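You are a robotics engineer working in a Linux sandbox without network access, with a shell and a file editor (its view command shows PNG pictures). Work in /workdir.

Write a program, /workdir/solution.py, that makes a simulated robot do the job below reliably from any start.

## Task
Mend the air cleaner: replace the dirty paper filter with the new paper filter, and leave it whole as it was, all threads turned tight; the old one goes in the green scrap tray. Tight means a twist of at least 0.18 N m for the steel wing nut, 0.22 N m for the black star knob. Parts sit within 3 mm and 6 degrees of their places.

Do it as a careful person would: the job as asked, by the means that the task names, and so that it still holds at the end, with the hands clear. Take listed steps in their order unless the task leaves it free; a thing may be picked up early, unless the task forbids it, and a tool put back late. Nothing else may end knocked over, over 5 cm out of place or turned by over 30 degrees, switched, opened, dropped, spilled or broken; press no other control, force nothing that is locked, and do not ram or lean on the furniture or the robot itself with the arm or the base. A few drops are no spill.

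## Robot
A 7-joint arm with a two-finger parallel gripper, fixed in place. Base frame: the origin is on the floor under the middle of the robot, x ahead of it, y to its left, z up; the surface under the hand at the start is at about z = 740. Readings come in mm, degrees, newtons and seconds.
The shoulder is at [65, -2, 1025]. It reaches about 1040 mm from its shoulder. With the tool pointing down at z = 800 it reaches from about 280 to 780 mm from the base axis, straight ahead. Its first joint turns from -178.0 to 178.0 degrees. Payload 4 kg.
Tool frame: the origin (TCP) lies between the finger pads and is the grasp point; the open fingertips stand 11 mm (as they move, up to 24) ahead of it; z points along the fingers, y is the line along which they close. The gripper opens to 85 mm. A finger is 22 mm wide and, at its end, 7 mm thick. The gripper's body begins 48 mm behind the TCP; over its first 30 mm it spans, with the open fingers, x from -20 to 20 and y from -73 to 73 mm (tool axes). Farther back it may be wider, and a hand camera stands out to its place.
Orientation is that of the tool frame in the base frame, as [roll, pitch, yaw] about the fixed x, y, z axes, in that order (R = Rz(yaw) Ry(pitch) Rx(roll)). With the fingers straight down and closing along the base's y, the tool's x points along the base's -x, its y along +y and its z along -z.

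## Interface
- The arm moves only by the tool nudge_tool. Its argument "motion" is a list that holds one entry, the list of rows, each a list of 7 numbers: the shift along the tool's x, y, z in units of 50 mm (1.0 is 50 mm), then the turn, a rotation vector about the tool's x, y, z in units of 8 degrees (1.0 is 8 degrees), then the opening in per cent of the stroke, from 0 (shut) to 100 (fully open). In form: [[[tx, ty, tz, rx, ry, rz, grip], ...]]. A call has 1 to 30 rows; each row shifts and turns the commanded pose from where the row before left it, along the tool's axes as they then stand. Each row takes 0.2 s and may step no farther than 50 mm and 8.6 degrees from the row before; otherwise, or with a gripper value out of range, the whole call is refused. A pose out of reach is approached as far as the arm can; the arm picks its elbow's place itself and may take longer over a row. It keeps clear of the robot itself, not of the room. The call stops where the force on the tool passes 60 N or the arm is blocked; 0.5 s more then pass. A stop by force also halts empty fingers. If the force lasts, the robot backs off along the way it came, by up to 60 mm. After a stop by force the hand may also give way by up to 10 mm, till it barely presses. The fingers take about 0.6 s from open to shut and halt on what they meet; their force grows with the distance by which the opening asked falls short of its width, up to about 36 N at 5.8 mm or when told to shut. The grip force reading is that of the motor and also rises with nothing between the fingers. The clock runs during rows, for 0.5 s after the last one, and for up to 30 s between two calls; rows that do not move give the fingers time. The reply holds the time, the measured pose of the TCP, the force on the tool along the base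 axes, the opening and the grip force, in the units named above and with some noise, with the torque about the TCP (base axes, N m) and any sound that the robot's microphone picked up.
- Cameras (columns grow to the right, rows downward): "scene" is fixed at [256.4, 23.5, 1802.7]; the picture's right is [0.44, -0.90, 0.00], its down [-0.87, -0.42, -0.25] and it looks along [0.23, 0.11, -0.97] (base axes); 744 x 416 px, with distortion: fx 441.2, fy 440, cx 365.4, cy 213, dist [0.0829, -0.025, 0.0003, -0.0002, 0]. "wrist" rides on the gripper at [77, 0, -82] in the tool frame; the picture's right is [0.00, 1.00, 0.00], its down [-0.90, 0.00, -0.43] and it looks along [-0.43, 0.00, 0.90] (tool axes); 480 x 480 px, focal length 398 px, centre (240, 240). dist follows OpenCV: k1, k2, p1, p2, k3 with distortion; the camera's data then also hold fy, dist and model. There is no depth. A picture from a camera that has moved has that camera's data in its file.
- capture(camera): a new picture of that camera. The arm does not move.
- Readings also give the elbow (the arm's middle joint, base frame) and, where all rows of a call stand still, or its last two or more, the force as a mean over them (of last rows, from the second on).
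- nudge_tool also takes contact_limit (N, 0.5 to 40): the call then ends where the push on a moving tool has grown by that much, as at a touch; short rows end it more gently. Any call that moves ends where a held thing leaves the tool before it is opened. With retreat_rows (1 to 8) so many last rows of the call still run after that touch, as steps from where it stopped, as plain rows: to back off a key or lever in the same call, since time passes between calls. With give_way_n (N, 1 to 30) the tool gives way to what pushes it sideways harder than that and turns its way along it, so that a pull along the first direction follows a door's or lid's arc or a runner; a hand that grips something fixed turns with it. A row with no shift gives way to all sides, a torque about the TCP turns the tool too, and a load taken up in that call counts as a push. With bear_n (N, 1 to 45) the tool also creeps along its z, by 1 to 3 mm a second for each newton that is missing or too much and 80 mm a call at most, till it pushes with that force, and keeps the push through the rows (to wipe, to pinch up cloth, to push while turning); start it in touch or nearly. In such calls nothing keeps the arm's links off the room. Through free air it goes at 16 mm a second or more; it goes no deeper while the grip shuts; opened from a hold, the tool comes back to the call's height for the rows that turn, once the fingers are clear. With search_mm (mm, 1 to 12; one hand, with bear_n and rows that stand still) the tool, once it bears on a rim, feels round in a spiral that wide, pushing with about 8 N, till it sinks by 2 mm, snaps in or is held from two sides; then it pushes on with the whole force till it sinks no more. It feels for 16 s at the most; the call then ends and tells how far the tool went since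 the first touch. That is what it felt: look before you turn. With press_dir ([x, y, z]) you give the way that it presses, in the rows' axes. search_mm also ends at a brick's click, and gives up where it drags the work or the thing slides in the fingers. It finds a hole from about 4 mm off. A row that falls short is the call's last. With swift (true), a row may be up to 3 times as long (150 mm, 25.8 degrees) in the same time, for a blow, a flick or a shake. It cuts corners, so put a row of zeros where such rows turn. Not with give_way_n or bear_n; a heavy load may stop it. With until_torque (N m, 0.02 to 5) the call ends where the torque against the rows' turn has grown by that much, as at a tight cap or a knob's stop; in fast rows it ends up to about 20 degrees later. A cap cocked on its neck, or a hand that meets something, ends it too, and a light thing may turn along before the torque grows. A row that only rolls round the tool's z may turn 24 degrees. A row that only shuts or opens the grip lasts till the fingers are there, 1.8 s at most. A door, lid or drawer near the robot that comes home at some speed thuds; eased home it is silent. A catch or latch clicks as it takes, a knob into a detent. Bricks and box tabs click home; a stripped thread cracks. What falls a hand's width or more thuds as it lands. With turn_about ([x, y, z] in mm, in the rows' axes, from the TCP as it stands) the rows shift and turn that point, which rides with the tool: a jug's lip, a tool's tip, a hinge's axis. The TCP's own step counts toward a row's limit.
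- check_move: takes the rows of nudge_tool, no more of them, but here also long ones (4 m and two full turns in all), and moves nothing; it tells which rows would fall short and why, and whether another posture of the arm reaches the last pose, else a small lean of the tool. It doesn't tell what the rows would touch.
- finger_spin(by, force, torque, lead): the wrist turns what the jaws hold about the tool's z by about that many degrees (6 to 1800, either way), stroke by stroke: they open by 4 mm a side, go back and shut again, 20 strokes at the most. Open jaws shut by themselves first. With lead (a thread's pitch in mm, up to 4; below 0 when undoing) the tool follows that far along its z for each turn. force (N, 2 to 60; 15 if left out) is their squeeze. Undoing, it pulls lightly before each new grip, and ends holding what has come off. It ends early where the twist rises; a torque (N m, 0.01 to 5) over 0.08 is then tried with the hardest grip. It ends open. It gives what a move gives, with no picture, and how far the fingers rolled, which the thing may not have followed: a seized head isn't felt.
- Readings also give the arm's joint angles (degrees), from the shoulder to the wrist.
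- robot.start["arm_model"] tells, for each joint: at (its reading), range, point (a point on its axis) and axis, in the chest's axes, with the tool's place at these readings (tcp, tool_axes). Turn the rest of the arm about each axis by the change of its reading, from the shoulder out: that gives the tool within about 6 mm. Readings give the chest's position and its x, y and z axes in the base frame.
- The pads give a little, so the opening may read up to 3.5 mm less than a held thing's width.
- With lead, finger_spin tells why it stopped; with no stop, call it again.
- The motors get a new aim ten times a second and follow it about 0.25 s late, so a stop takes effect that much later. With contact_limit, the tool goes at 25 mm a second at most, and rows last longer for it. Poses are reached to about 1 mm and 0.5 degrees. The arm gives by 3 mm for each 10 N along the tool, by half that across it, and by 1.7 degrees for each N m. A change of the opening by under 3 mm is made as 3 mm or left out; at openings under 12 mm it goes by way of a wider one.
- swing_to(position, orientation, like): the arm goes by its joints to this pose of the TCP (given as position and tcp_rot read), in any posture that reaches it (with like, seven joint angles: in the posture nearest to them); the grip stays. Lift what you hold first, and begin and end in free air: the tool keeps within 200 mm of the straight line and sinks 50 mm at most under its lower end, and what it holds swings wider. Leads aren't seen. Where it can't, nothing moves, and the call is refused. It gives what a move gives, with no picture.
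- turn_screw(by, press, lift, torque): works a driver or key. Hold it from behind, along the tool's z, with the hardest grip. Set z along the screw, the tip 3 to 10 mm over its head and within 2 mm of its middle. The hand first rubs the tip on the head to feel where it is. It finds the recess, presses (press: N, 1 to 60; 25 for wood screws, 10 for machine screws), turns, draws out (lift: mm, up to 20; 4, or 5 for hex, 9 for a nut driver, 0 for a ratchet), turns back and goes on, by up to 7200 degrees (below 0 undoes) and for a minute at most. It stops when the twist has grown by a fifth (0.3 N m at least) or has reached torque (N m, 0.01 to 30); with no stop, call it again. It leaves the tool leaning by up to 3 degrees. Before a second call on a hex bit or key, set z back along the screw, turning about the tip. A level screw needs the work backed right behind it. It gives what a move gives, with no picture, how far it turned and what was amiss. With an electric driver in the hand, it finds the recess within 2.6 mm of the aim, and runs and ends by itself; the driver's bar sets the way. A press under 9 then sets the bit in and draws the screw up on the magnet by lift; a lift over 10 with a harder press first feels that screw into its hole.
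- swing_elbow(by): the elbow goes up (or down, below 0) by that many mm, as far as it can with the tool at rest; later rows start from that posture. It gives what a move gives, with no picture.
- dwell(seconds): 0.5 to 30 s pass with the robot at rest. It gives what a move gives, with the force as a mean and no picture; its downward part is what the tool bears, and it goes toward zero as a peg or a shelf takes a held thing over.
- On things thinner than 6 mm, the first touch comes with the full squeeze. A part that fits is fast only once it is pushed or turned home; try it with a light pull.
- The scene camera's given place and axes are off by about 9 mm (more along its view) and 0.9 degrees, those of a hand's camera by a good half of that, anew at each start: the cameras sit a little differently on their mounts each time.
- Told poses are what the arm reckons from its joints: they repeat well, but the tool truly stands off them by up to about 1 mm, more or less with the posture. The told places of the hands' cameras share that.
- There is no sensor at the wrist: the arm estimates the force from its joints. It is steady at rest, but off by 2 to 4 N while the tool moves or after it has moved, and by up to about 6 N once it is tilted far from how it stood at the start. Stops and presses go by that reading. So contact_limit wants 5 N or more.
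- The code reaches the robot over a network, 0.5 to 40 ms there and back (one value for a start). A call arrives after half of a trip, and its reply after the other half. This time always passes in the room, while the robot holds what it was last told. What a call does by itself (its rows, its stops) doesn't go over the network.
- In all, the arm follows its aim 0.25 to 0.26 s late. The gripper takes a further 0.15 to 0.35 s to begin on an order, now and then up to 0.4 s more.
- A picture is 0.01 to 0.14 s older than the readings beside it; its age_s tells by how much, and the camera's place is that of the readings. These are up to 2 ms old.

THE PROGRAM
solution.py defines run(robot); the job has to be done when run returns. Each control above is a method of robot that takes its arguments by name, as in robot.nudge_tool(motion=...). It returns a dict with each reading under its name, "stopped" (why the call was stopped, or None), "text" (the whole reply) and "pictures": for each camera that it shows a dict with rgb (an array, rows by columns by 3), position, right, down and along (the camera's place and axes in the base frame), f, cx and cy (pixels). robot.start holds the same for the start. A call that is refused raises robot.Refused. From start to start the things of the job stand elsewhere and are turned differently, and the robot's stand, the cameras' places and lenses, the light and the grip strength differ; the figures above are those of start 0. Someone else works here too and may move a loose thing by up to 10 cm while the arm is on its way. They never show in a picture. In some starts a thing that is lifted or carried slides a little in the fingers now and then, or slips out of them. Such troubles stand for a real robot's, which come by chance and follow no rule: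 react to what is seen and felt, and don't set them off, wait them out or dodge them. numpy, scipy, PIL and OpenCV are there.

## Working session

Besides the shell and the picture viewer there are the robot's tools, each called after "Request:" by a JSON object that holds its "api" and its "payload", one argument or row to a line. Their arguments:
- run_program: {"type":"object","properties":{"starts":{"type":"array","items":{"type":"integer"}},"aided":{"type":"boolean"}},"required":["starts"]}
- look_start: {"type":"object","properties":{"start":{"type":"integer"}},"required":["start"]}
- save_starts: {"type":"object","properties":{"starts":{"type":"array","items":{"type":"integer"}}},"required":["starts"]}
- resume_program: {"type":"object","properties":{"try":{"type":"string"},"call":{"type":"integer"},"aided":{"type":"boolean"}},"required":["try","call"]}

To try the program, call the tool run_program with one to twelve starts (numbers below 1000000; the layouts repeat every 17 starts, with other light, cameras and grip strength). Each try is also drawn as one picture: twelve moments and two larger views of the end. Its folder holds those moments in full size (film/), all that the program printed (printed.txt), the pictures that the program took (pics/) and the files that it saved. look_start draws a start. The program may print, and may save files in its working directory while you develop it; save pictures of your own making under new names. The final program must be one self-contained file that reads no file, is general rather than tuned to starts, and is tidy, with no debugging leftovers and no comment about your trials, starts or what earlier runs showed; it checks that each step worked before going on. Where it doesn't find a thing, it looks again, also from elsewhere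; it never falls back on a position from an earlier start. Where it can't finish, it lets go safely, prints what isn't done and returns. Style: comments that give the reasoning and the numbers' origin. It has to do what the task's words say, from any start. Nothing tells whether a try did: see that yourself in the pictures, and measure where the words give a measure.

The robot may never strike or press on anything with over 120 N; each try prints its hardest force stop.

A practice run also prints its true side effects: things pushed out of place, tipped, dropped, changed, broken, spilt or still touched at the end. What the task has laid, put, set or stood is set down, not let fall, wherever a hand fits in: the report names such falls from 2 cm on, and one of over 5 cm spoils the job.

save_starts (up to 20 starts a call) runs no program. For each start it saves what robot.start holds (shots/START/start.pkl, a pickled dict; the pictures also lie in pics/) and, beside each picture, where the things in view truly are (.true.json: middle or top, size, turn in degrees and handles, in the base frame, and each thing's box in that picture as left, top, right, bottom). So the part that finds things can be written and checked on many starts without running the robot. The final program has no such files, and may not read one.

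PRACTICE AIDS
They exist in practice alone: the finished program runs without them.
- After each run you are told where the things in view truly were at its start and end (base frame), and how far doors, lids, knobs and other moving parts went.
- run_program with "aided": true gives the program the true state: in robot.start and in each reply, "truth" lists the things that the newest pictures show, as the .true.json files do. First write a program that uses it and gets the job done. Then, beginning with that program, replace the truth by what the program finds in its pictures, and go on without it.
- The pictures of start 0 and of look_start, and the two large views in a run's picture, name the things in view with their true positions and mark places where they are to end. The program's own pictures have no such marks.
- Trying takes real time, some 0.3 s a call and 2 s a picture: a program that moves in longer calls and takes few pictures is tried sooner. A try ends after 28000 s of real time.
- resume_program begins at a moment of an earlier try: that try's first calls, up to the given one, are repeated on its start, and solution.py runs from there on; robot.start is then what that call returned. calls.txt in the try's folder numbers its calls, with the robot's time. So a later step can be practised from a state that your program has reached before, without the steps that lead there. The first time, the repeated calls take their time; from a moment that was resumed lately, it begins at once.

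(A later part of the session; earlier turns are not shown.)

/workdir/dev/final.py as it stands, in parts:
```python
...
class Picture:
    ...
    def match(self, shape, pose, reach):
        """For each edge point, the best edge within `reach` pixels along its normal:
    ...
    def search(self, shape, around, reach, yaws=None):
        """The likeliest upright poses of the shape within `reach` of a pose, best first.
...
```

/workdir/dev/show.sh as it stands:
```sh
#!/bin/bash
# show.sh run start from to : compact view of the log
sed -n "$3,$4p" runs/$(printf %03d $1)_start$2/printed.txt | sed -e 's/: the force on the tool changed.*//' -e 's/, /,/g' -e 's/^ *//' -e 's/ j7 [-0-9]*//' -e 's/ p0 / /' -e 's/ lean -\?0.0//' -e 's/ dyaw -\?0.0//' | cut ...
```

```bash
cd /workdir; dev/show.sh 23 30 535 574 | cut -c1-170; echo; dev/show.sh 23 37 425 472 | cut -c1-170;  echo; dev/show.sh 23 37 685 717 | cut -c1-170
```

```text
#64 find NEW [550.2,109.9,790.5] yaw 342.6 dtool [0.47,-0.01,-0.71] S 0.89 T [550.0,110.0] z790.0 y55.0 t0
< sight 50.71
> install foam sleeve t=657
> bring foam sleeve t=657
> pick foam sleeve t=657
. [549.3,109.3,931.6] y-167.4 e [-0.4,-0.4,-0.8] 0.1 F [2.2,0.0,-1.3] Tz -0.05 w 76.0 0.0  n1 
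. [549.8,109.7,960.1] y-167.4 e [0.1,-0.0,-0.3] 0.1 F [1.5,0.3,-2.0] Tz -0.06 w 76.0 0.1  n2 
. [539.9,340.5,959.6] y-142.3 e [-0.5,0.3,-0.8] 0.1 F [0.6,-0.4,-0.9] Tz 0.21 w 76.0 0.1  n6 
> locate foam sleeve t=661
#65 find FOAM [540.4,340.5,739.8] yaw 22.7 dtool [0.15,-0.31,-0.0] S 0.80 T [541.0,341.0] z740.0 y-67.0 t0
. [540.4,341.0,959.7] y-142.3 e [0.1,0.5,-0.7] 0.0 F [0.4,-0.1,-1.4] Tz 0.22 w 76.0 0.0  n1 
. [540.6,340.0,835.4] y-142.3 e [0.3,-0.5,-0.4] 0.0 F [0.9,-0.5,-1.1] Tz 0.2 w 76.0 0.0  n25 co=6.0 
> locate foam sleeve t=667
#66 find FOAM [540.4,340.2,739.8] yaw 22.7 dtool [-0.19,0.27,0.0] S 0.90 T [541.0,341.0] z740.0 y-67.0 t0
. [540.6,340.0,835.3] y-142.3 e [0.2,-0.2,-0.5] 0.0 F [0.9,-0.4,-1.1] Tz 0.19 w 76.0 0.0  n1 
. [540.5,340.1,821.7] y-142.3 e [0.1,-0.1,-1.1] 0.0 F [0.1,0.1,0.1] Tz 0.29 w 76.0 0.1  n3 co=6.0 
. [540.5,340.4,787.2] y-142.3 e [0.1,0.2,-0.6] 0.0 F [0.6,-0.7,-2.4] Tz 0.11 w 76.0 0.2  n12 co=6.0 
#67 find FOAM [540.3,340.0,739.8] yaw 22.7 dtool [-0.14,0.08,0.01] S 0.92 T [541.0,341.0] z740.0 y-67.0 t0
. [540.5,340.5,787.7] y-142.3 e [0.1,0.3,-0.1] 0.0 F [0.9,-0.8,-2.3] Tz 0.13 w 51.6 26.7  n1 
. [540.5,339.8,846.3] y-142.3 e [0.0,0.0,0.0] 0.0 F [0.2,1.7,-1.1] Tz -0.06 w 52.0 0.1 H[-0.3,-0.5,80.3] t0 y-67.0 n8 STOP in row 3: the held thing left the tool; the com
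. [540.4,340.1,969.7] y-142.3 e [0.1,-0.1,-0.6] 0.0 F [1.5,0.6,-1.2] Tz 0.15 w 52.0 0.0 H[0.3,-0.2,203.7] t0 y-67.0 n5 
swung [35.0,41.8,-0.4,59.1,0.3,79.2,2.4] 678.6 [0.1,-0.3,-0.7] None
. [550.2,109.5,970.3] y-167.4 e [0.1,-0.3,0.0] 0.1 F [2.1,1.1,-0.6] Tz 0.09 w 52.0 0.0 H[40.7,-226.4,205.1] t0 y-67.0 n10 
. [550.1,110.1,906.1] y-167.4 e [0.0,0.3,0.4] 0.1 F [1.1,-0.1,-1.2] Tz 0.22 w 52.0 0.0 H[40.7,-226.5,140.1] t0 y-67.0 n13 co=6.0 
> slide 52.5 t=685
. [550.0,110.1,905.9] y-167.4 e [-0.1,0.3,0.2] 0.1 F [1.0,-0.1,-1.1] Tz 0.23 w 52.0 0.1 H[41.0,-226.5,139.8] t0 y-67.0 n1 
. [550.1,109.8,861.8] y-167.4 e [0.0,-0.0,0.5] 0.1 F [2.1,-0.4,-0.3] Tz 0.27 w 52.0 0.2 H[40.9,-226.8,95.7] t0 y-67.0 n30 co=6.0 
. [550.2,109.7,855.8] y-167.4 e [0.1,-0.1,0.4] 0.1 F [1.2,0.3,-0.9] Tz 0.26 w 52.0 0.0 H[40.8,-226.9,89.7] t0 y-67.0 n4 co=6.0 
. [550.2,109.7,855.9] y-167.4 e [0.1,-0.1,0.1] 0.1 F [1.1,0.3,-1.0] Tz 0.25 w 52.0 0.1 H[40.8,-226.9,89.8] t0 y-67.0 n1 
. [550.2,109.7,855.9] y-167.4 e [0.1,-0.1,0.1] 0.1 F [1.0,0.3,-1.0] Tz 0.25 w 76.0 0.0 H[40.8,-226.9,89.8] t0 y-67.0 n1 
> sight foam sleeve t=695
. [550.2,110.2,933.0] y-167.4 e [0.1,0.4,0.6] 0.1 F [-0.9,0.8,-2.2] Tz 0.12 w 76.0 0.1  n4 
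. [549.7,109.4,932.7] y-167.4 e [0.0,-0.3,0.3] 0.1 F [0.0,0.4,-2.1] Tz 0.12 w 76.0 0.0  n1 
#68 find FOAM [549.7,109.7,793.8] yaw 357.6 dtool [0.0,0.0,0.0] S 0.00 
. [550.1,109.4,932.5] y-97.4 e [0.4,-0.3,0.1] 0.1 F [-0.1,-0.5,-0.8] Tz 0.22 w 76.0 0.0  n6 
#69 find FOAM [549.7,109.7,793.8] yaw 357.6 dtool [0.0,0.0,0.0] S 0.00 
. [549.8,109.6,932.5] y-237.4 e [0.1,-0.1,0.1] -0.1 F [0.0,-0.5,-1.1] Tz 0.08 w 76.0 0.1  n11 
#70 find FOAM [549.7,109.7,793.8] yaw 357.6 dtool [0.0,0.0,0.0] S 0.00 T [540.0,340.0] z740.0 y-67.0 t0
To fit the foam sleeve went wrong: the foam sleeve was not seen on the stud.
> recover foam sleeve t=702

. [419.9,70.2,798.3] y-169.0 e [0.1,0.3,0.3] 0.1 F [1.0,0.9,0.7] Tz 0.01 w 45.6 0.0  n2 
> locate retainer t=512
#47 find RETAINER [420.4,70.6,740.0] yaw 352.9 dtool [0.0,-0.54,-0.0] S 0.99 T [420.0,70.0] z740.0 y-99.0 t0
> remove foam sleeve t=512
> take_off foam sleeve t=512
> grip_on_stud foam sleeve t=512
. [419.9,70.1,797.4] y-169.0 e [0.1,0.2,-0.6] 0.1 F [1.2,1.0,0.5] Tz 0.01 w 75.6 0.0  n1 
> sight foam sleeve t=513
. [419.3,70.1,960.9] y-169.0 e [-0.5,0.2,0.3] 0.1 F [0.5,0.0,-0.8] Tz 0.04 w 75.6 0.0  n7 
. [550.2,159.6,961.0] y-161.9 e [0.1,-0.8,0.4] -0.0 F [-0.2,0.9,-0.2] Tz 0.02 w 75.6 0.1  n4 
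. [550.4,160.7,931.6] y-161.9 e [0.3,0.3,-1.0] 0.1 F [-0.1,0.9,0.2] Tz 0.05 w 75.6 0.1  n2 
. [550.5,160.6,931.8] y-161.9 e [0.4,0.2,-0.8] 0.1 F [-0.2,0.9,0.2] Tz 0.05 w 75.6 0.0  n1 
#48 find FOAM [549.2,160.3,793.2] yaw 0.0 dtool [-0.79,-0.23,0.77] S 0.91 T [550.0,160.0] z794.0 y-90.0 t0
< sight 53.23
. [549.9,160.3,876.6] y-161.9 e [-0.2,-0.1,-0.4] 0.1 F [1.4,-0.2,0.1] Tz 0.11 w 75.6 0.0  n2 
. [550.2,160.3,856.0] y-161.9 e [0.1,-0.1,-0.5] 0.1 F [1.4,1.8,0.5] Tz 0.14 w 75.6 0.1  n7 co=6.0 
#49 refine FOAM [549.4,160.4,794.0] yaw 0.0 dtool [-0.65,-0.2,0.0] S 0.96 T [550.0,160.0] z794.0 y-90.0 t0
. [550.2,160.3,855.9] y-161.9 e [0.1,-0.1,-0.6] 0.1 F [1.4,1.8,0.4] Tz 0.14 w 56.9 12.8  n1 
> slide 112 t=524
. [550.2,160.3,856.0] y-161.9 e [-0.4,-0.3,-0.5] 0.1 F [1.3,1.9,0.5] Tz 0.14 w 56.9 13.0 H[-0.2,0.2,36.0] t0 y-90.0 n1 
. [550.3,160.4,900.8] y-161.9 e [-0.3,-0.2,0.1] 0.1 F [1.3,0.0,0.1] Tz 0.18 w 53.5 3.2 H[-0.3,0.2,37.8] t0 y-90.0 n30 co=6.0 
. [550.5,160.0,913.9] y-161.9 e [0.0,0.0,0.0] 0.0 F [0.3,1.1,-0.1] Tz 0.0 w 52.8 0.1 H[-0.5,-0.3,93.9] t0 y-90.0 n9 co=6.0 STOP in row 9: the held thing left the tool; th
. [550.5,160.1,913.9] y-161.9 e [-0.1,-0.5,0.0] -0.0 F [0.4,1.1,-0.1] Tz 0.01 w 52.8 0.0 H[-0.5,-0.2,93.9] t0 y-90.0 n1 co=6.0 
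> park t=535
. [550.5,161.0,984.9] y-161.9 e [-0.1,0.4,0.4] -0.0 F [0.1,1.9,-0.2] Tz 0.08 w 52.8 0.0 H[-0.8,0.8,164.9] t0 y-90.0 n3 
swung [17.8,30.9,-0.3,76.2,0.2,73.0,0.0] 537.1 [-0.2,0.4,-0.1] None
. [413.8,345.6,983.7] y-135.8 e [-0.4,0.5,-0.8] -0.0 F [0.4,1.1,0.5] Tz 0.1 w 52.8 0.0 H[-31.2,228.3,163.4] t0 y-90.0 n10 
#50 still_free True
> set_down [450.0,380.0,740.0] -135.8 0.0 t=540
. [450.4,380.5,983.6] y-135.8 e [-0.1,0.1,-0.9] -0.0 F [-0.4,0.6,0.7] Tz -0.04 w 52.8 0.0  n3 
. [450.6,380.8,836.8] y-135.8 e [0.1,0.4,0.1] -0.0 F [1.1,1.7,0.2] Tz 0.01 w 52.8 0.0  n30 co=6.0 
. [450.2,380.6,822.0] y-135.8 e [-0.3,0.2,0.1] -0.0 F [1.6,2.0,0.7] Tz 0.21 w 52.8 0.0  n3 co=6.0 
. [450.4,380.9,802.1] y-135.8 e [-0.1,0.5,0.7] -0.0 F [0.8,1.7,0.2] Tz 0.05 w 52.8 0.0  n21 co=6.0 
. [450.4,380.9,802.2] y-135.8 e [-0.1,0.5,0.1] -0.0 F [0.9,1.6,0.1] Tz 0.07 w 52.8 0.1  n1 
. [450.4,380.9,802.2] y-135.8 e [-0.1,0.5,0.1] -0.0 F [0.8,1.7,0.1] Tz 0.05 w 75.6 0.0  n1 
. [450.5,380.2,836.7] y-135.8 e [0.0,-0.2,0.7] -0.0 F [0.1,1.8,-0.9] Tz 0.15 w 75.6 0.1  n3 
> locate foam sleeve t=556
#51 find FOAM [449.9,380.4,740.0] yaw 26.1 dtool [0.0,0.0,0.0] S 0.00 
#51 find FOAM [449.9,380.4,740.0] yaw 26.1 dtool [0.0,0.0,0.0] S 0.00 
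. [450.4,379.8,960.9] y-135.8 e [-0.1,-0.6,0.3] -0.0 F [0.1,0.3,0.3] Tz 0.04 w 75.6 0.1  n5 
. [389.9,379.8,1139.8] y-130.9 p-25 e [-0.0,-0.6,-0.2] -0.2 F [-0.1,1.3,0.3] Tz 0.18 w 75.6 0.1  n5 
#52 find FOAM [449.9,380.4,740.0] yaw 26.1 dtool [0.0,0.0,0.0] S 0.00 T [550.0,160.0] z794.0 y-90.0 t0
. [389.8,491.1,1139.1] y-123.9 p-25 e [-0.1,0.6,-0.9] -0.1 F [-0.4,0.3,1.8] Tz 0.09 w 75.6 0.0  n3 
#53 find FOAM [449.9,380.4,740.0] yaw 26.1 dtool [0.0,0.0,0.0] S 0.00 
. [389.4,270.3,1140.0] y-140.7 p-25 e [-0.6,-0.1,0.0] 0.1 F [-0.4,0.8,0.2] Tz 0.05 w 75.6 0.1  n6 
#54 find FOAM [449.9,380.4,740.0] yaw 26.1 dtool [0.0,0.0,0.0] S 0.00 T [550.0,160.0] z794.0 y-90.0 t0
To take off the foam sleeve went wrong: the foam sleeve was not found where it stood.
> recover foam sleeve t=562

. [550.2,160.7,961.2] y-161.9 e [0.1,0.4,0.6] -0.2 F [0.2,-0.1,0.1] Tz 0.14 w 75.6 0.1  n2 
. [451.6,380.4,960.7] y-138.3 e [0.8,-1.1,0.1] 0.1 F [1.0,1.5,1.2] Tz 0.13 w 75.6 0.2  n7 
> locate foam sleeve t=1001
#131 find FOAM [450.6,381.2,740.0] yaw 161.7 dtool [-0.35,0.13,-0.0] S 0.79 T [451.0,381.0] z740.0 y67.0 t0
. [450.3,380.8,960.6] y-138.3 e [-0.3,-0.5,0.0] 0.1 F [1.0,1.9,1.5] Tz 0.08 w 75.6 0.0  n1 
. [450.4,380.8,835.4] y-138.3 e [-0.2,-0.5,-0.6] 0.1 F [0.9,1.0,0.3] Tz 0.16 w 75.6 0.1  n25 co=6.0 
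> locate foam sleeve t=1008
#132 find FOAM [450.6,381.4,740.0] yaw 161.7 dtool [0.13,-0.1,0.0] S 0.88 T [451.0,381.0] z740.0 y67.0 t0
. [450.6,380.9,835.9] y-138.3 e [-0.0,-0.5,-0.1] 0.1 F [0.9,1.0,0.3] Tz 0.18 w 75.6 0.0  n1 
. [450.0,381.7,822.2] y-138.3 e [-0.6,0.3,-0.8] 0.1 F [1.1,1.5,-0.2] Tz 0.21 w 75.6 0.1  n3 co=6.0 
. [450.5,381.6,787.5] y-138.3 e [-0.1,0.2,-0.5] 0.1 F [1.3,0.3,0.3] Tz 0.2 w 75.6 0.2  n12 co=6.0 
#133 find FOAM [450.1,381.4,740.0] yaw 161.7 dtool [-0.41,-0.29,0.0] S 0.97 T [451.0,381.0] z740.0 y67.0 t0
. [450.7,381.8,788.2] y-138.3 e [0.1,0.4,0.2] 0.1 F [1.3,0.4,1.7] Tz 0.22 w 53.3 1.5  n1 
. [450.2,381.3,869.2] y-138.2 e [0.0,0.0,0.0] 0.0 F [0.8,1.3,0.6] Tz 0.16 w 52.1 0.1 H[-1.9,-0.0,103.2] t0 y65.0 n8 STOP in row 4: the held thing left the tool; the comma
. [450.0,380.9,971.0] y-138.3 e [-0.6,-0.5,0.2] 0.1 F [1.2,1.2,0.4] Tz 0.23 w 52.1 0.1 H[-1.7,-0.4,205.0] t0 y65.0 n5 
swung [44.4,35.5,0.4,70.7,-0.1,73.8,-2.3] 1017.9 [0.3,0.4,-0.0] None
. [550.6,159.8,970.3] y-161.9 e [-0.2,-0.8,-0.5] -0.0 F [1.2,1.4,0.3] Tz 0.17 w 52.1 0.0 H[-28.5,-240.2,205.1] t0 y65.0 n10 
. [551.1,160.6,906.1] y-161.9 e [0.3,0.0,-0.1] -0.0 F [1.3,1.2,0.6] Tz 0.22 w 52.1 0.0 H[-29.1,-240.0,140.5] t0 y65.0 n13 co=6.0 
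> slide 52.5 t=1024
. [551.0,160.5,906.0] y-161.9 e [0.2,-0.1,-0.2] -0.0 F [1.3,1.2,0.7] Tz 0.21 w 52.1 0.0 H[-29.0,-240.1,140.4] t0 y65.0 n1 
. [550.6,160.2,861.8] y-161.9 e [-0.2,-0.4,0.2] -0.0 F [1.5,0.5,0.3] Tz 0.24 w 52.1 0.0 H[-28.5,-240.3,96.2] t0 y65.0 n30 co=6.0 
. [551.1,160.5,855.9] y-161.9 e [0.3,-0.1,0.3] -0.0 F [1.1,0.1,0.7] Tz 0.1 w 52.1 0.1 H[-29.0,-240.2,90.3] t0 y65.0 n5 co=6.0 
. [551.2,160.5,855.9] y-161.9 e [0.4,-0.1,-0.0] -0.0 F [1.1,0.1,0.6] Tz 0.11 w 52.1 0.0 H[-29.1,-240.2,90.3] t0 y65.0 n1 
. [551.2,160.5,855.9] y-161.9 e [0.4,-0.1,-0.0] -0.0 F [1.1,0.2,0.7] Tz 0.11 w 76.1 0.0 H[-29.1,-240.2,90.3] t0 y65.0 n1 
> sight foam sleeve t=1034
. [550.6,160.9,932.6] y-161.9 e [-0.2,0.3,-0.0] -0.0 F [0.9,2.2,1.0] Tz 0.18 w 76.1 0.0  n4 
. [550.5,159.6,932.7] y-161.9 e [0.4,-0.7,0.1] -0.0 F [0.9,1.5,0.8] Tz 0.26 w 76.1 0.1  n1 
#134 find FOAM [550.0,160.4,794.0] yaw 138.1 dtool [0.0,0.0,0.0] S 0.00 
. [550.5,160.5,933.5] y-91.9 e [0.4,0.2,0.9] 0.3 F [0.0,0.5,0.4] Tz 0.0 w 76.1 0.0  n6 
#135 find FOAM [550.0,160.4,794.0] yaw 138.1 dtool [0.0,0.0,0.0] S 0.00 
. [550.2,160.4,933.2] y-231.9 e [0.1,0.1,0.6] -0.2 F [0.2,1.3,0.6] Tz 0.19 w 76.1 0.1  n11 
#136 find FOAM [550.0,160.4,794.0] yaw 138.1 dtool [0.0,0.0,0.0] S 0.00 T [449.0,380.0] z740.0 y65.0 t0
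To fit the foam sleeve went wrong: the foam sleeve was not seen on the stud.
```

```bash
cd /workdir; cat > dev/t_foam.py <<'EOF'
import re,sys,glob
for d in sorted(glob.glob('runs/%03d_start*'%int(sys.argv[1]))):
    L=open(d+'/printed.txt').read().split('\n'); on=False; out=[]
    for l in L:
        s=l.strip()
        if re.match(r'> (take_off|bring) foam',s): on=True; out.append('\n   '+s[2:7])
        elif re.match(r'> (remove|scrap|install|recover|sight foam)',s) and out and 'H' in ''.join(out[-3:]): on=False
        elif on and s.startswith('. '):
            m=re.search(r'\[.*?, .*?, (.*?)\].* w (\S+) (\S+) j7 \S+ (H\[(.*?), (.*?), (.*?)\])?',s)
            if m and float(m[2])<60:
                t='%s/%s'%(m[2],m[3])+(' H%.0f@%.0f'%(float(m[7]),float(m[1])-740) if m[4] else '')+('!' if 'left the' in s else '')
                if len(out)<1 or out[-1]!=t: out.append(t)
    txt=' '.join(out); print(d[-7:],'\n'.join(x[:215] for x in txt.split('\n')))
EOF
python dev/t_foam.py 23; grep -h -A3 "^ *mount" runs/023_*/printed.txt | grep -A1 -E "n(1[0-9]|2[0-9]|[0-9]) co" | cut -c1-150 | head -0; for d in runs/023_*; do grep -m3 -E "w 0.0 .*co=" $d/printed.txt | sed -e 's/^ *//' -e 's/y-.* p0//' -e 's/Tz.*j7 \S*//' | cut -c1-110 | head -2; done
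```

```text
start18 
   take_ 56.8/16.1 56.8/16.2 H36@116 56.8/16.5 H36@161 56.8/16.2 H36@174 56.8/16.1 H36@245 56.8/16.1 H36@244 56.8/15.9 H36@244 56.8/15.6 H36@96 56.8/16.0 H36@82 56.8/15.9 H36@62 56.8/16.0 H36@62 
   bring 53.1/1.9 53.1/2.6 H24@231 52.8/2.3 H32@230 53.1/2.3 H35@165 53.1/1.3 H36@165 56.0/11.5 H35@120 56.0/12.0 H35@116 56.0/12.1 H35@116
start21 
   take_ 56.0/14.7 56.0/14.8 H37@117 56.0/14.9 H37@161 56.0/14.7 H37@175 56.0/15.1 H37@245 56.0/14.6 H34@245 56.0/14.9 H34@245 56.0/15.0 H34@97 56.0/14.6 H33@82 56.0/14.8 H34@62 56.0/14.9 H34@62 
   bring 52.7/2.3 53.3/1.9 H24@231 53.3/2.2 H28@230 52.4/1.2 H32@166 52.7/1.7 H32@166 56.0/15.0 H32@121 56.0/15.4 H32@115 56.0/15.1 H32@115
start23 
   take_ 57.4/19.0 57.4/19.0 H36@116 57.4/18.2 H37@161 57.4/18.3 H37@174 57.4/18.4 H36@245 57.4/18.9 H36@245 57.4/19.6 H36@244 57.4/18.7 H37@97 57.4/18.3 H37@83 57.4/18.9 H36@62 57.4/18.6 H36@62 
   bring 52.7/1.7! 52.7/1.8 53.3/2.6 H24@230 52.7/1.0 H28@230 52.7/2.1 H32@165 53.3/2.3 H32@165 56.1/14.3 H31@121 56.1/13.9 H31@115 56.1/14.3 H32@116
start26 
   take_ 56.7/12.9 56.7/12.9 H37@117 56.7/13.1 H37@161 56.7/13.0 H37@175 56.7/12.9 H38@246 56.7/12.8 H37@245 56.7/12.5 H37@245 56.7/12.7 H37@97 56.7/13.2 H37@82 56.7/12.9 H37@63 56.7/12.8 H37@63 
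   bring 52.8/1.5 52.8/1.3 H25@230 53.1/1.9 H28@230 53.7/2.3 H32@165 53.1/1.2 H33@166 53.1/2.2 H34@130! 56.1/9.1 H34@115 56.1/9.6 H34@115
start28 
   take_ 56.2/20.0 56.2/18.9 H37@117 56.2/19.3 H37@158 56.2/18.9 H37@154 56.2/19.2 H37@154 56.2/19.5 H37@175 56.2/19.2 H37@246 56.2/19.5 H37@245 56.2/19.5 H37@244 56.2/20.2 H37@97 56.2/18.5 H38@82 56.2/19.6 H37@63 5
   bring 51.5/2.9 51.5/2.4 H23@231 51.1/1.6 H28@231 51.1/2.1 H29@166 51.1/2.0 H29@167 56.2/19.9 H27@122 56.2/20.0 H27@116 56.2/20.1 H27@116
start30 
   take_ 56.4/11.5 56.4/11.6 H36@116 56.4/11.2 H35@159 56.4/11.3 H36@173 56.4/11.3 H36@244 56.4/11.7 H36@243 56.4/11.8 H36@243 56.4/12.1 H35@96 56.4/11.9 H36@81 56.4/11.6 H35@61 56.4/10.8 H35@61 
   bring 51.6/26.7 52.0/0.1 H80@106! 52.0/0.0 H204@230 52.0/0.0 H205@230 52.0/0.0 H140@166 52.0/0.1 H140@166 52.0/0.2 H96@122 52.0/0.0 H90@116 52.0/0.1 H90@116 
   bring 52.8/2.3 52.4/1.0 H22@230 52.4/1.7 H22@230 52.4/1.3 H23@166 57.2/15.2 H22@122 57.2/15.4 H21@115
start31 
   take_ 57.6/18.2 57.6/18.5 H36@116 57.6/18.5 H36@160 57.6/18.4 H36@174 57.6/17.9 H36@244 57.6/18.1 H36@244 57.6/18.4 H37@244 57.6/18.3 H36@97 57.6/18.6 H36@82 57.6/18.2 H36@62 57.6/18.0 H36@62 
   bring 52.8/1.0 52.5/0.7 H22@230 52.5/0.8 H22@230 52.5/0.9 H22@165 52.5/1.0 H23@166 57.9/18.9 H21@121 57.9/18.8 H21@115 57.9/18.6 H21@115
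start32 
   take_ 56.8/17.3 56.8/17.3 H36@116 56.8/17.4 H37@161 56.8/17.5 H37@174 56.8/16.9 H36@244 56.8/17.3 H37@244 56.8/17.8 H37@245 56.8/17.7 H37@97 56.8/17.6 H36@81 56.8/18.2 H36@62 56.8/17.1 H36@62 
   bring 53.2/2.5 53.2/2.3 H24@231 53.2/2.8 H27@231 53.2/1.4 H31@166 52.8/1.6 H32@166 56.0/15.0 H31@121 56.0/14.6 H31@115 56.0/15.1 H31@115
start33 
   take_ 56.8/12.9 56.8/14.3 H36@116 56.8/14.2 H36@161 56.8/13.7 H36@174 56.8/13.7 H36@245 56.8/13.4 H36@245 56.8/14.2 H37@245 56.4/11.8 H36@97 56.4/11.4 H37@82 56.4/11.2 H36@62 56.4/11.3 H36@62 
   bring 52.9/2.0 52.9/1.9 H22@230 52.9/1.1 H22@230 52.9/0.9 H22@166 52.9/1.5 H22@166 56.4/10.2 H20@150! 57.1/13.1 H20@115 57.1/13.0 H21@116
start34 
   take_ 57.5/22.3 57.5/22.5 H36@116 57.5/21.5 H36@161 57.5/21.8 H36@174 57.5/21.8 H36@245 57.5/21.6 H36@244 57.5/21.9 H37@245 57.5/22.2 H37@97 57.5/22.0 H36@82 57.5/21.6 H36@62 57.5/21.5 H36@62 
   bring 52.9/2.0 52.9/1.3 H22@231 52.9/1.6 H22@230 52.9/1.8 H22@166 52.9/1.6 H22@166 58.1/20.1 H21@121 58.1/20.0 H20@115 58.1/20.7 H21@116
start36 
   take_ 56.8/16.2 56.8/16.6 H36@116 56.8/17.0 H37@161 56.8/16.7 H37@174 56.8/15.9 H37@243 56.8/16.2 H37@245 56.8/16.2 H36@244 56.8/16.1 H37@97 56.8/16.4 H36@82 56.8/15.9 H36@62 56.8/16.8 H36@62 
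   bring 52.9/0.2 53.6/2.5 H22@67! 53.6/2.7 H24@230 53.6/1.8 H29@230 52.9/1.8 H34@166 53.6/2.1 H33@165 53.2/2.8 H32@121 56.4/11.5 H31@115 56.4/11.8 H32@116
start37 
   take_ 56.9/12.8 56.9/13.0 H36@116 53.5/3.2 H38@161 52.8/0.1 H94@174! 52.8/0.0 H94@174 52.8/0.0 H165@245 52.8/0.0 H163@244 52.8/0.0 52.8/0.1 
   take_ 58.1/18.2 58.1/18.3 H36@116 58.1/17.5 H37@161 58.1/18.0 H37@174 58.1/18.1 H36@246 57.6/16.5 H36@245 57.6/16.8 H37@245 57.6/16.8 H37@97 57.6/16.4 H36@82 57.6/16.5 H37@63 57.6/17.0 H37@63 
   bring 53.3/1.5 52.1/0.1 H103@129! 52.1/0.1 H205@231 52.1/0.0 H205@230 52.1/0.0 H140@166 52.1/0.0 H96@122 52.1/0.1 H90@116 52.1/0.0 H90@116 
   bring 52.3/1.4 52.1/0.1 H184@210! 52.1/0.0 H205@231 52.1/0.0 H206@232 52.1/0.0 H140@166 52.1/0.1 H140@167 52.1/0.1 H96@122 52.1/0.2 H90@116 52.1/0.0 H90@116 
   bring 52.8/1.2 52.3/1.4 H23@231 52.3/0.7 H23@232 52.3/0.9 H22@166 52.3/1.8 H23@167 56.4/13.5 H23@122 56.4/12.8 H23@116 56.4/13.0 H22@116
. [650.6, 111.3, 937.2]  e [-0.3, 0.5, -0.0] -0.0 F [0.1, -1.2, 1.5]   n29 co=6.0 STOP in row 22: the force on
. [650.4, 111.3, 937.3]  e [-0.5, 0.5, -0.0] -0.0 F [-0.4, -0.8, 2.3]   n12 co=6.0 STOP in row 6: the force on
. [700.4, 159.5, 938.2]  e [-0.1, -0.2, 0.0] 0.1 F [-2.6, 0.6, -1.3]   n28 co=6.0 STOP in row 18: the force on
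. [700.3, 159.5, 938.2]  e [-0.2, -0.2, 0.0] 0.1 F [-2.3, 0.9, -0.9]   n16 co=6.0 STOP in row 6: the force on 
. [599.7, 209.8, 937.9]  e [-0.1, 0.1, 0.0] -0.1 F [-1.5, 0.9, 2.2]   n29 co=6.0 STOP in row 25: the force on 
. [599.6, 209.8, 937.9]  e [-0.2, 0.1, 0.0] -0.1 F [-1.7, 0.6, 2.7]   n9 co=6.0 STOP in row 5: the force on th
. [599.7, 109.8, 937.9]  e [-0.6, 0.2, 0.0] 0.2 F [-0.5, 0.4, -0.5]   n29 co=6.0 STOP in row 16: the force on 
. [599.7, 109.8, 937.9]  e [-0.6, 0.2, 0.0] 0.2 F [-1.1, -0.7, -0.8]   n17 co=6.0 STOP in row 5: the force on 
. [650.9, 161.3, 938.6]  e [-0.3, 0.9, 0.0] 0.1 F [-1.2, -0.6, 1.4]   n28 co=6.0 STOP in row 16: the force on 
. [650.8, 161.3, 938.6]  e [-0.4, 0.9, 0.0] 0.1 F [-1.4, -1.0, 2.6]   n19 co=6.0 STOP in row 6: the force on t
. [549.9, 110.7, 937.9]  e [0.1, 0.8, 0.0] 0.0 F [0.3, 0.4, -1.0]   n28 co=6.0 STOP in row 21: the force on th
. [550.0, 110.7, 937.9]  e [0.2, 0.8, 0.0] 0.0 F [0.6, 0.2, -0.9]   n14 co=6.0 STOP in row 4: the force on the
. [549.7, 209.8, 937.9]  e [-0.2, -0.1, 0.0] -0.0 F [-1.8, -1.4, 2.3]   n29 co=6.0 STOP in row 29: the force o
. [549.5, 209.7, 937.9]  e [-0.4, -0.2, 0.0] -0.0 F [-1.7, -1.2, 2.3]   n5 co=6.0 STOP in row 5: the force on 
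. [599.5, 110.6, 937.7]  e [0.1, 0.5, 0.0] -0.1 F [1.3, -1.1, -1.9]   n28 co=6.0 STOP in row 12: the force on 
. [599.5, 110.5, 937.7]  e [0.1, 0.4, 0.0] -0.1 F [1.0, 0.1, -1.5]   n21 co=6.0 STOP in row 5: the force on th
. [650.6, 108.9, 937.9]  e [0.2, -0.1, -0.0] 0.1 F [-0.8, 0.4, 1.7]   n29 co=6.0 STOP in row 19: the force on 
. [650.5, 108.9, 937.9]  e [0.1, -0.1, -0.0] 0.1 F [-0.6, 0.2, 0.8]   n16 co=6.0 STOP in row 5: the force on t
. [550.1, 210.0, 937.8]  e [0.2, 0.0, -0.0] 0.1 F [1.1, 0.5, 0.4]   n29 co=6.0 STOP in row 23: the force on th
. [550.0, 210.0, 937.8]  e [0.1, 0.0, -0.0] 0.1 F [1.2, 0.3, 0.4]   n12 co=6.0 STOP in row 5: the force on the
. [700.3, 210.3, 938.0]  e [-0.5, -0.2, 4.6] 0.2 F [-2.0, -0.1, 5.4]   n28 co=6.0 
. [696.2, 208.9, 993.5]  e [0.1, -0.1, 0.6] 0.2 F [-0.5, 0.5, -0.8]   n15 co=6.0 
. [550.2, 160.5, 938.1]  e [-0.0, -0.2, 0.0] 0.3 F [0.3, 0.1, 1.0]   n28 co=6.0 STOP in row 16: the force on t
. [550.2, 160.5, 938.1]  e [-0.0, -0.2, 0.0] 0.3 F [0.7, 0.2, 0.9]   n17 co=6.0 STOP in row 5: the force on th
```

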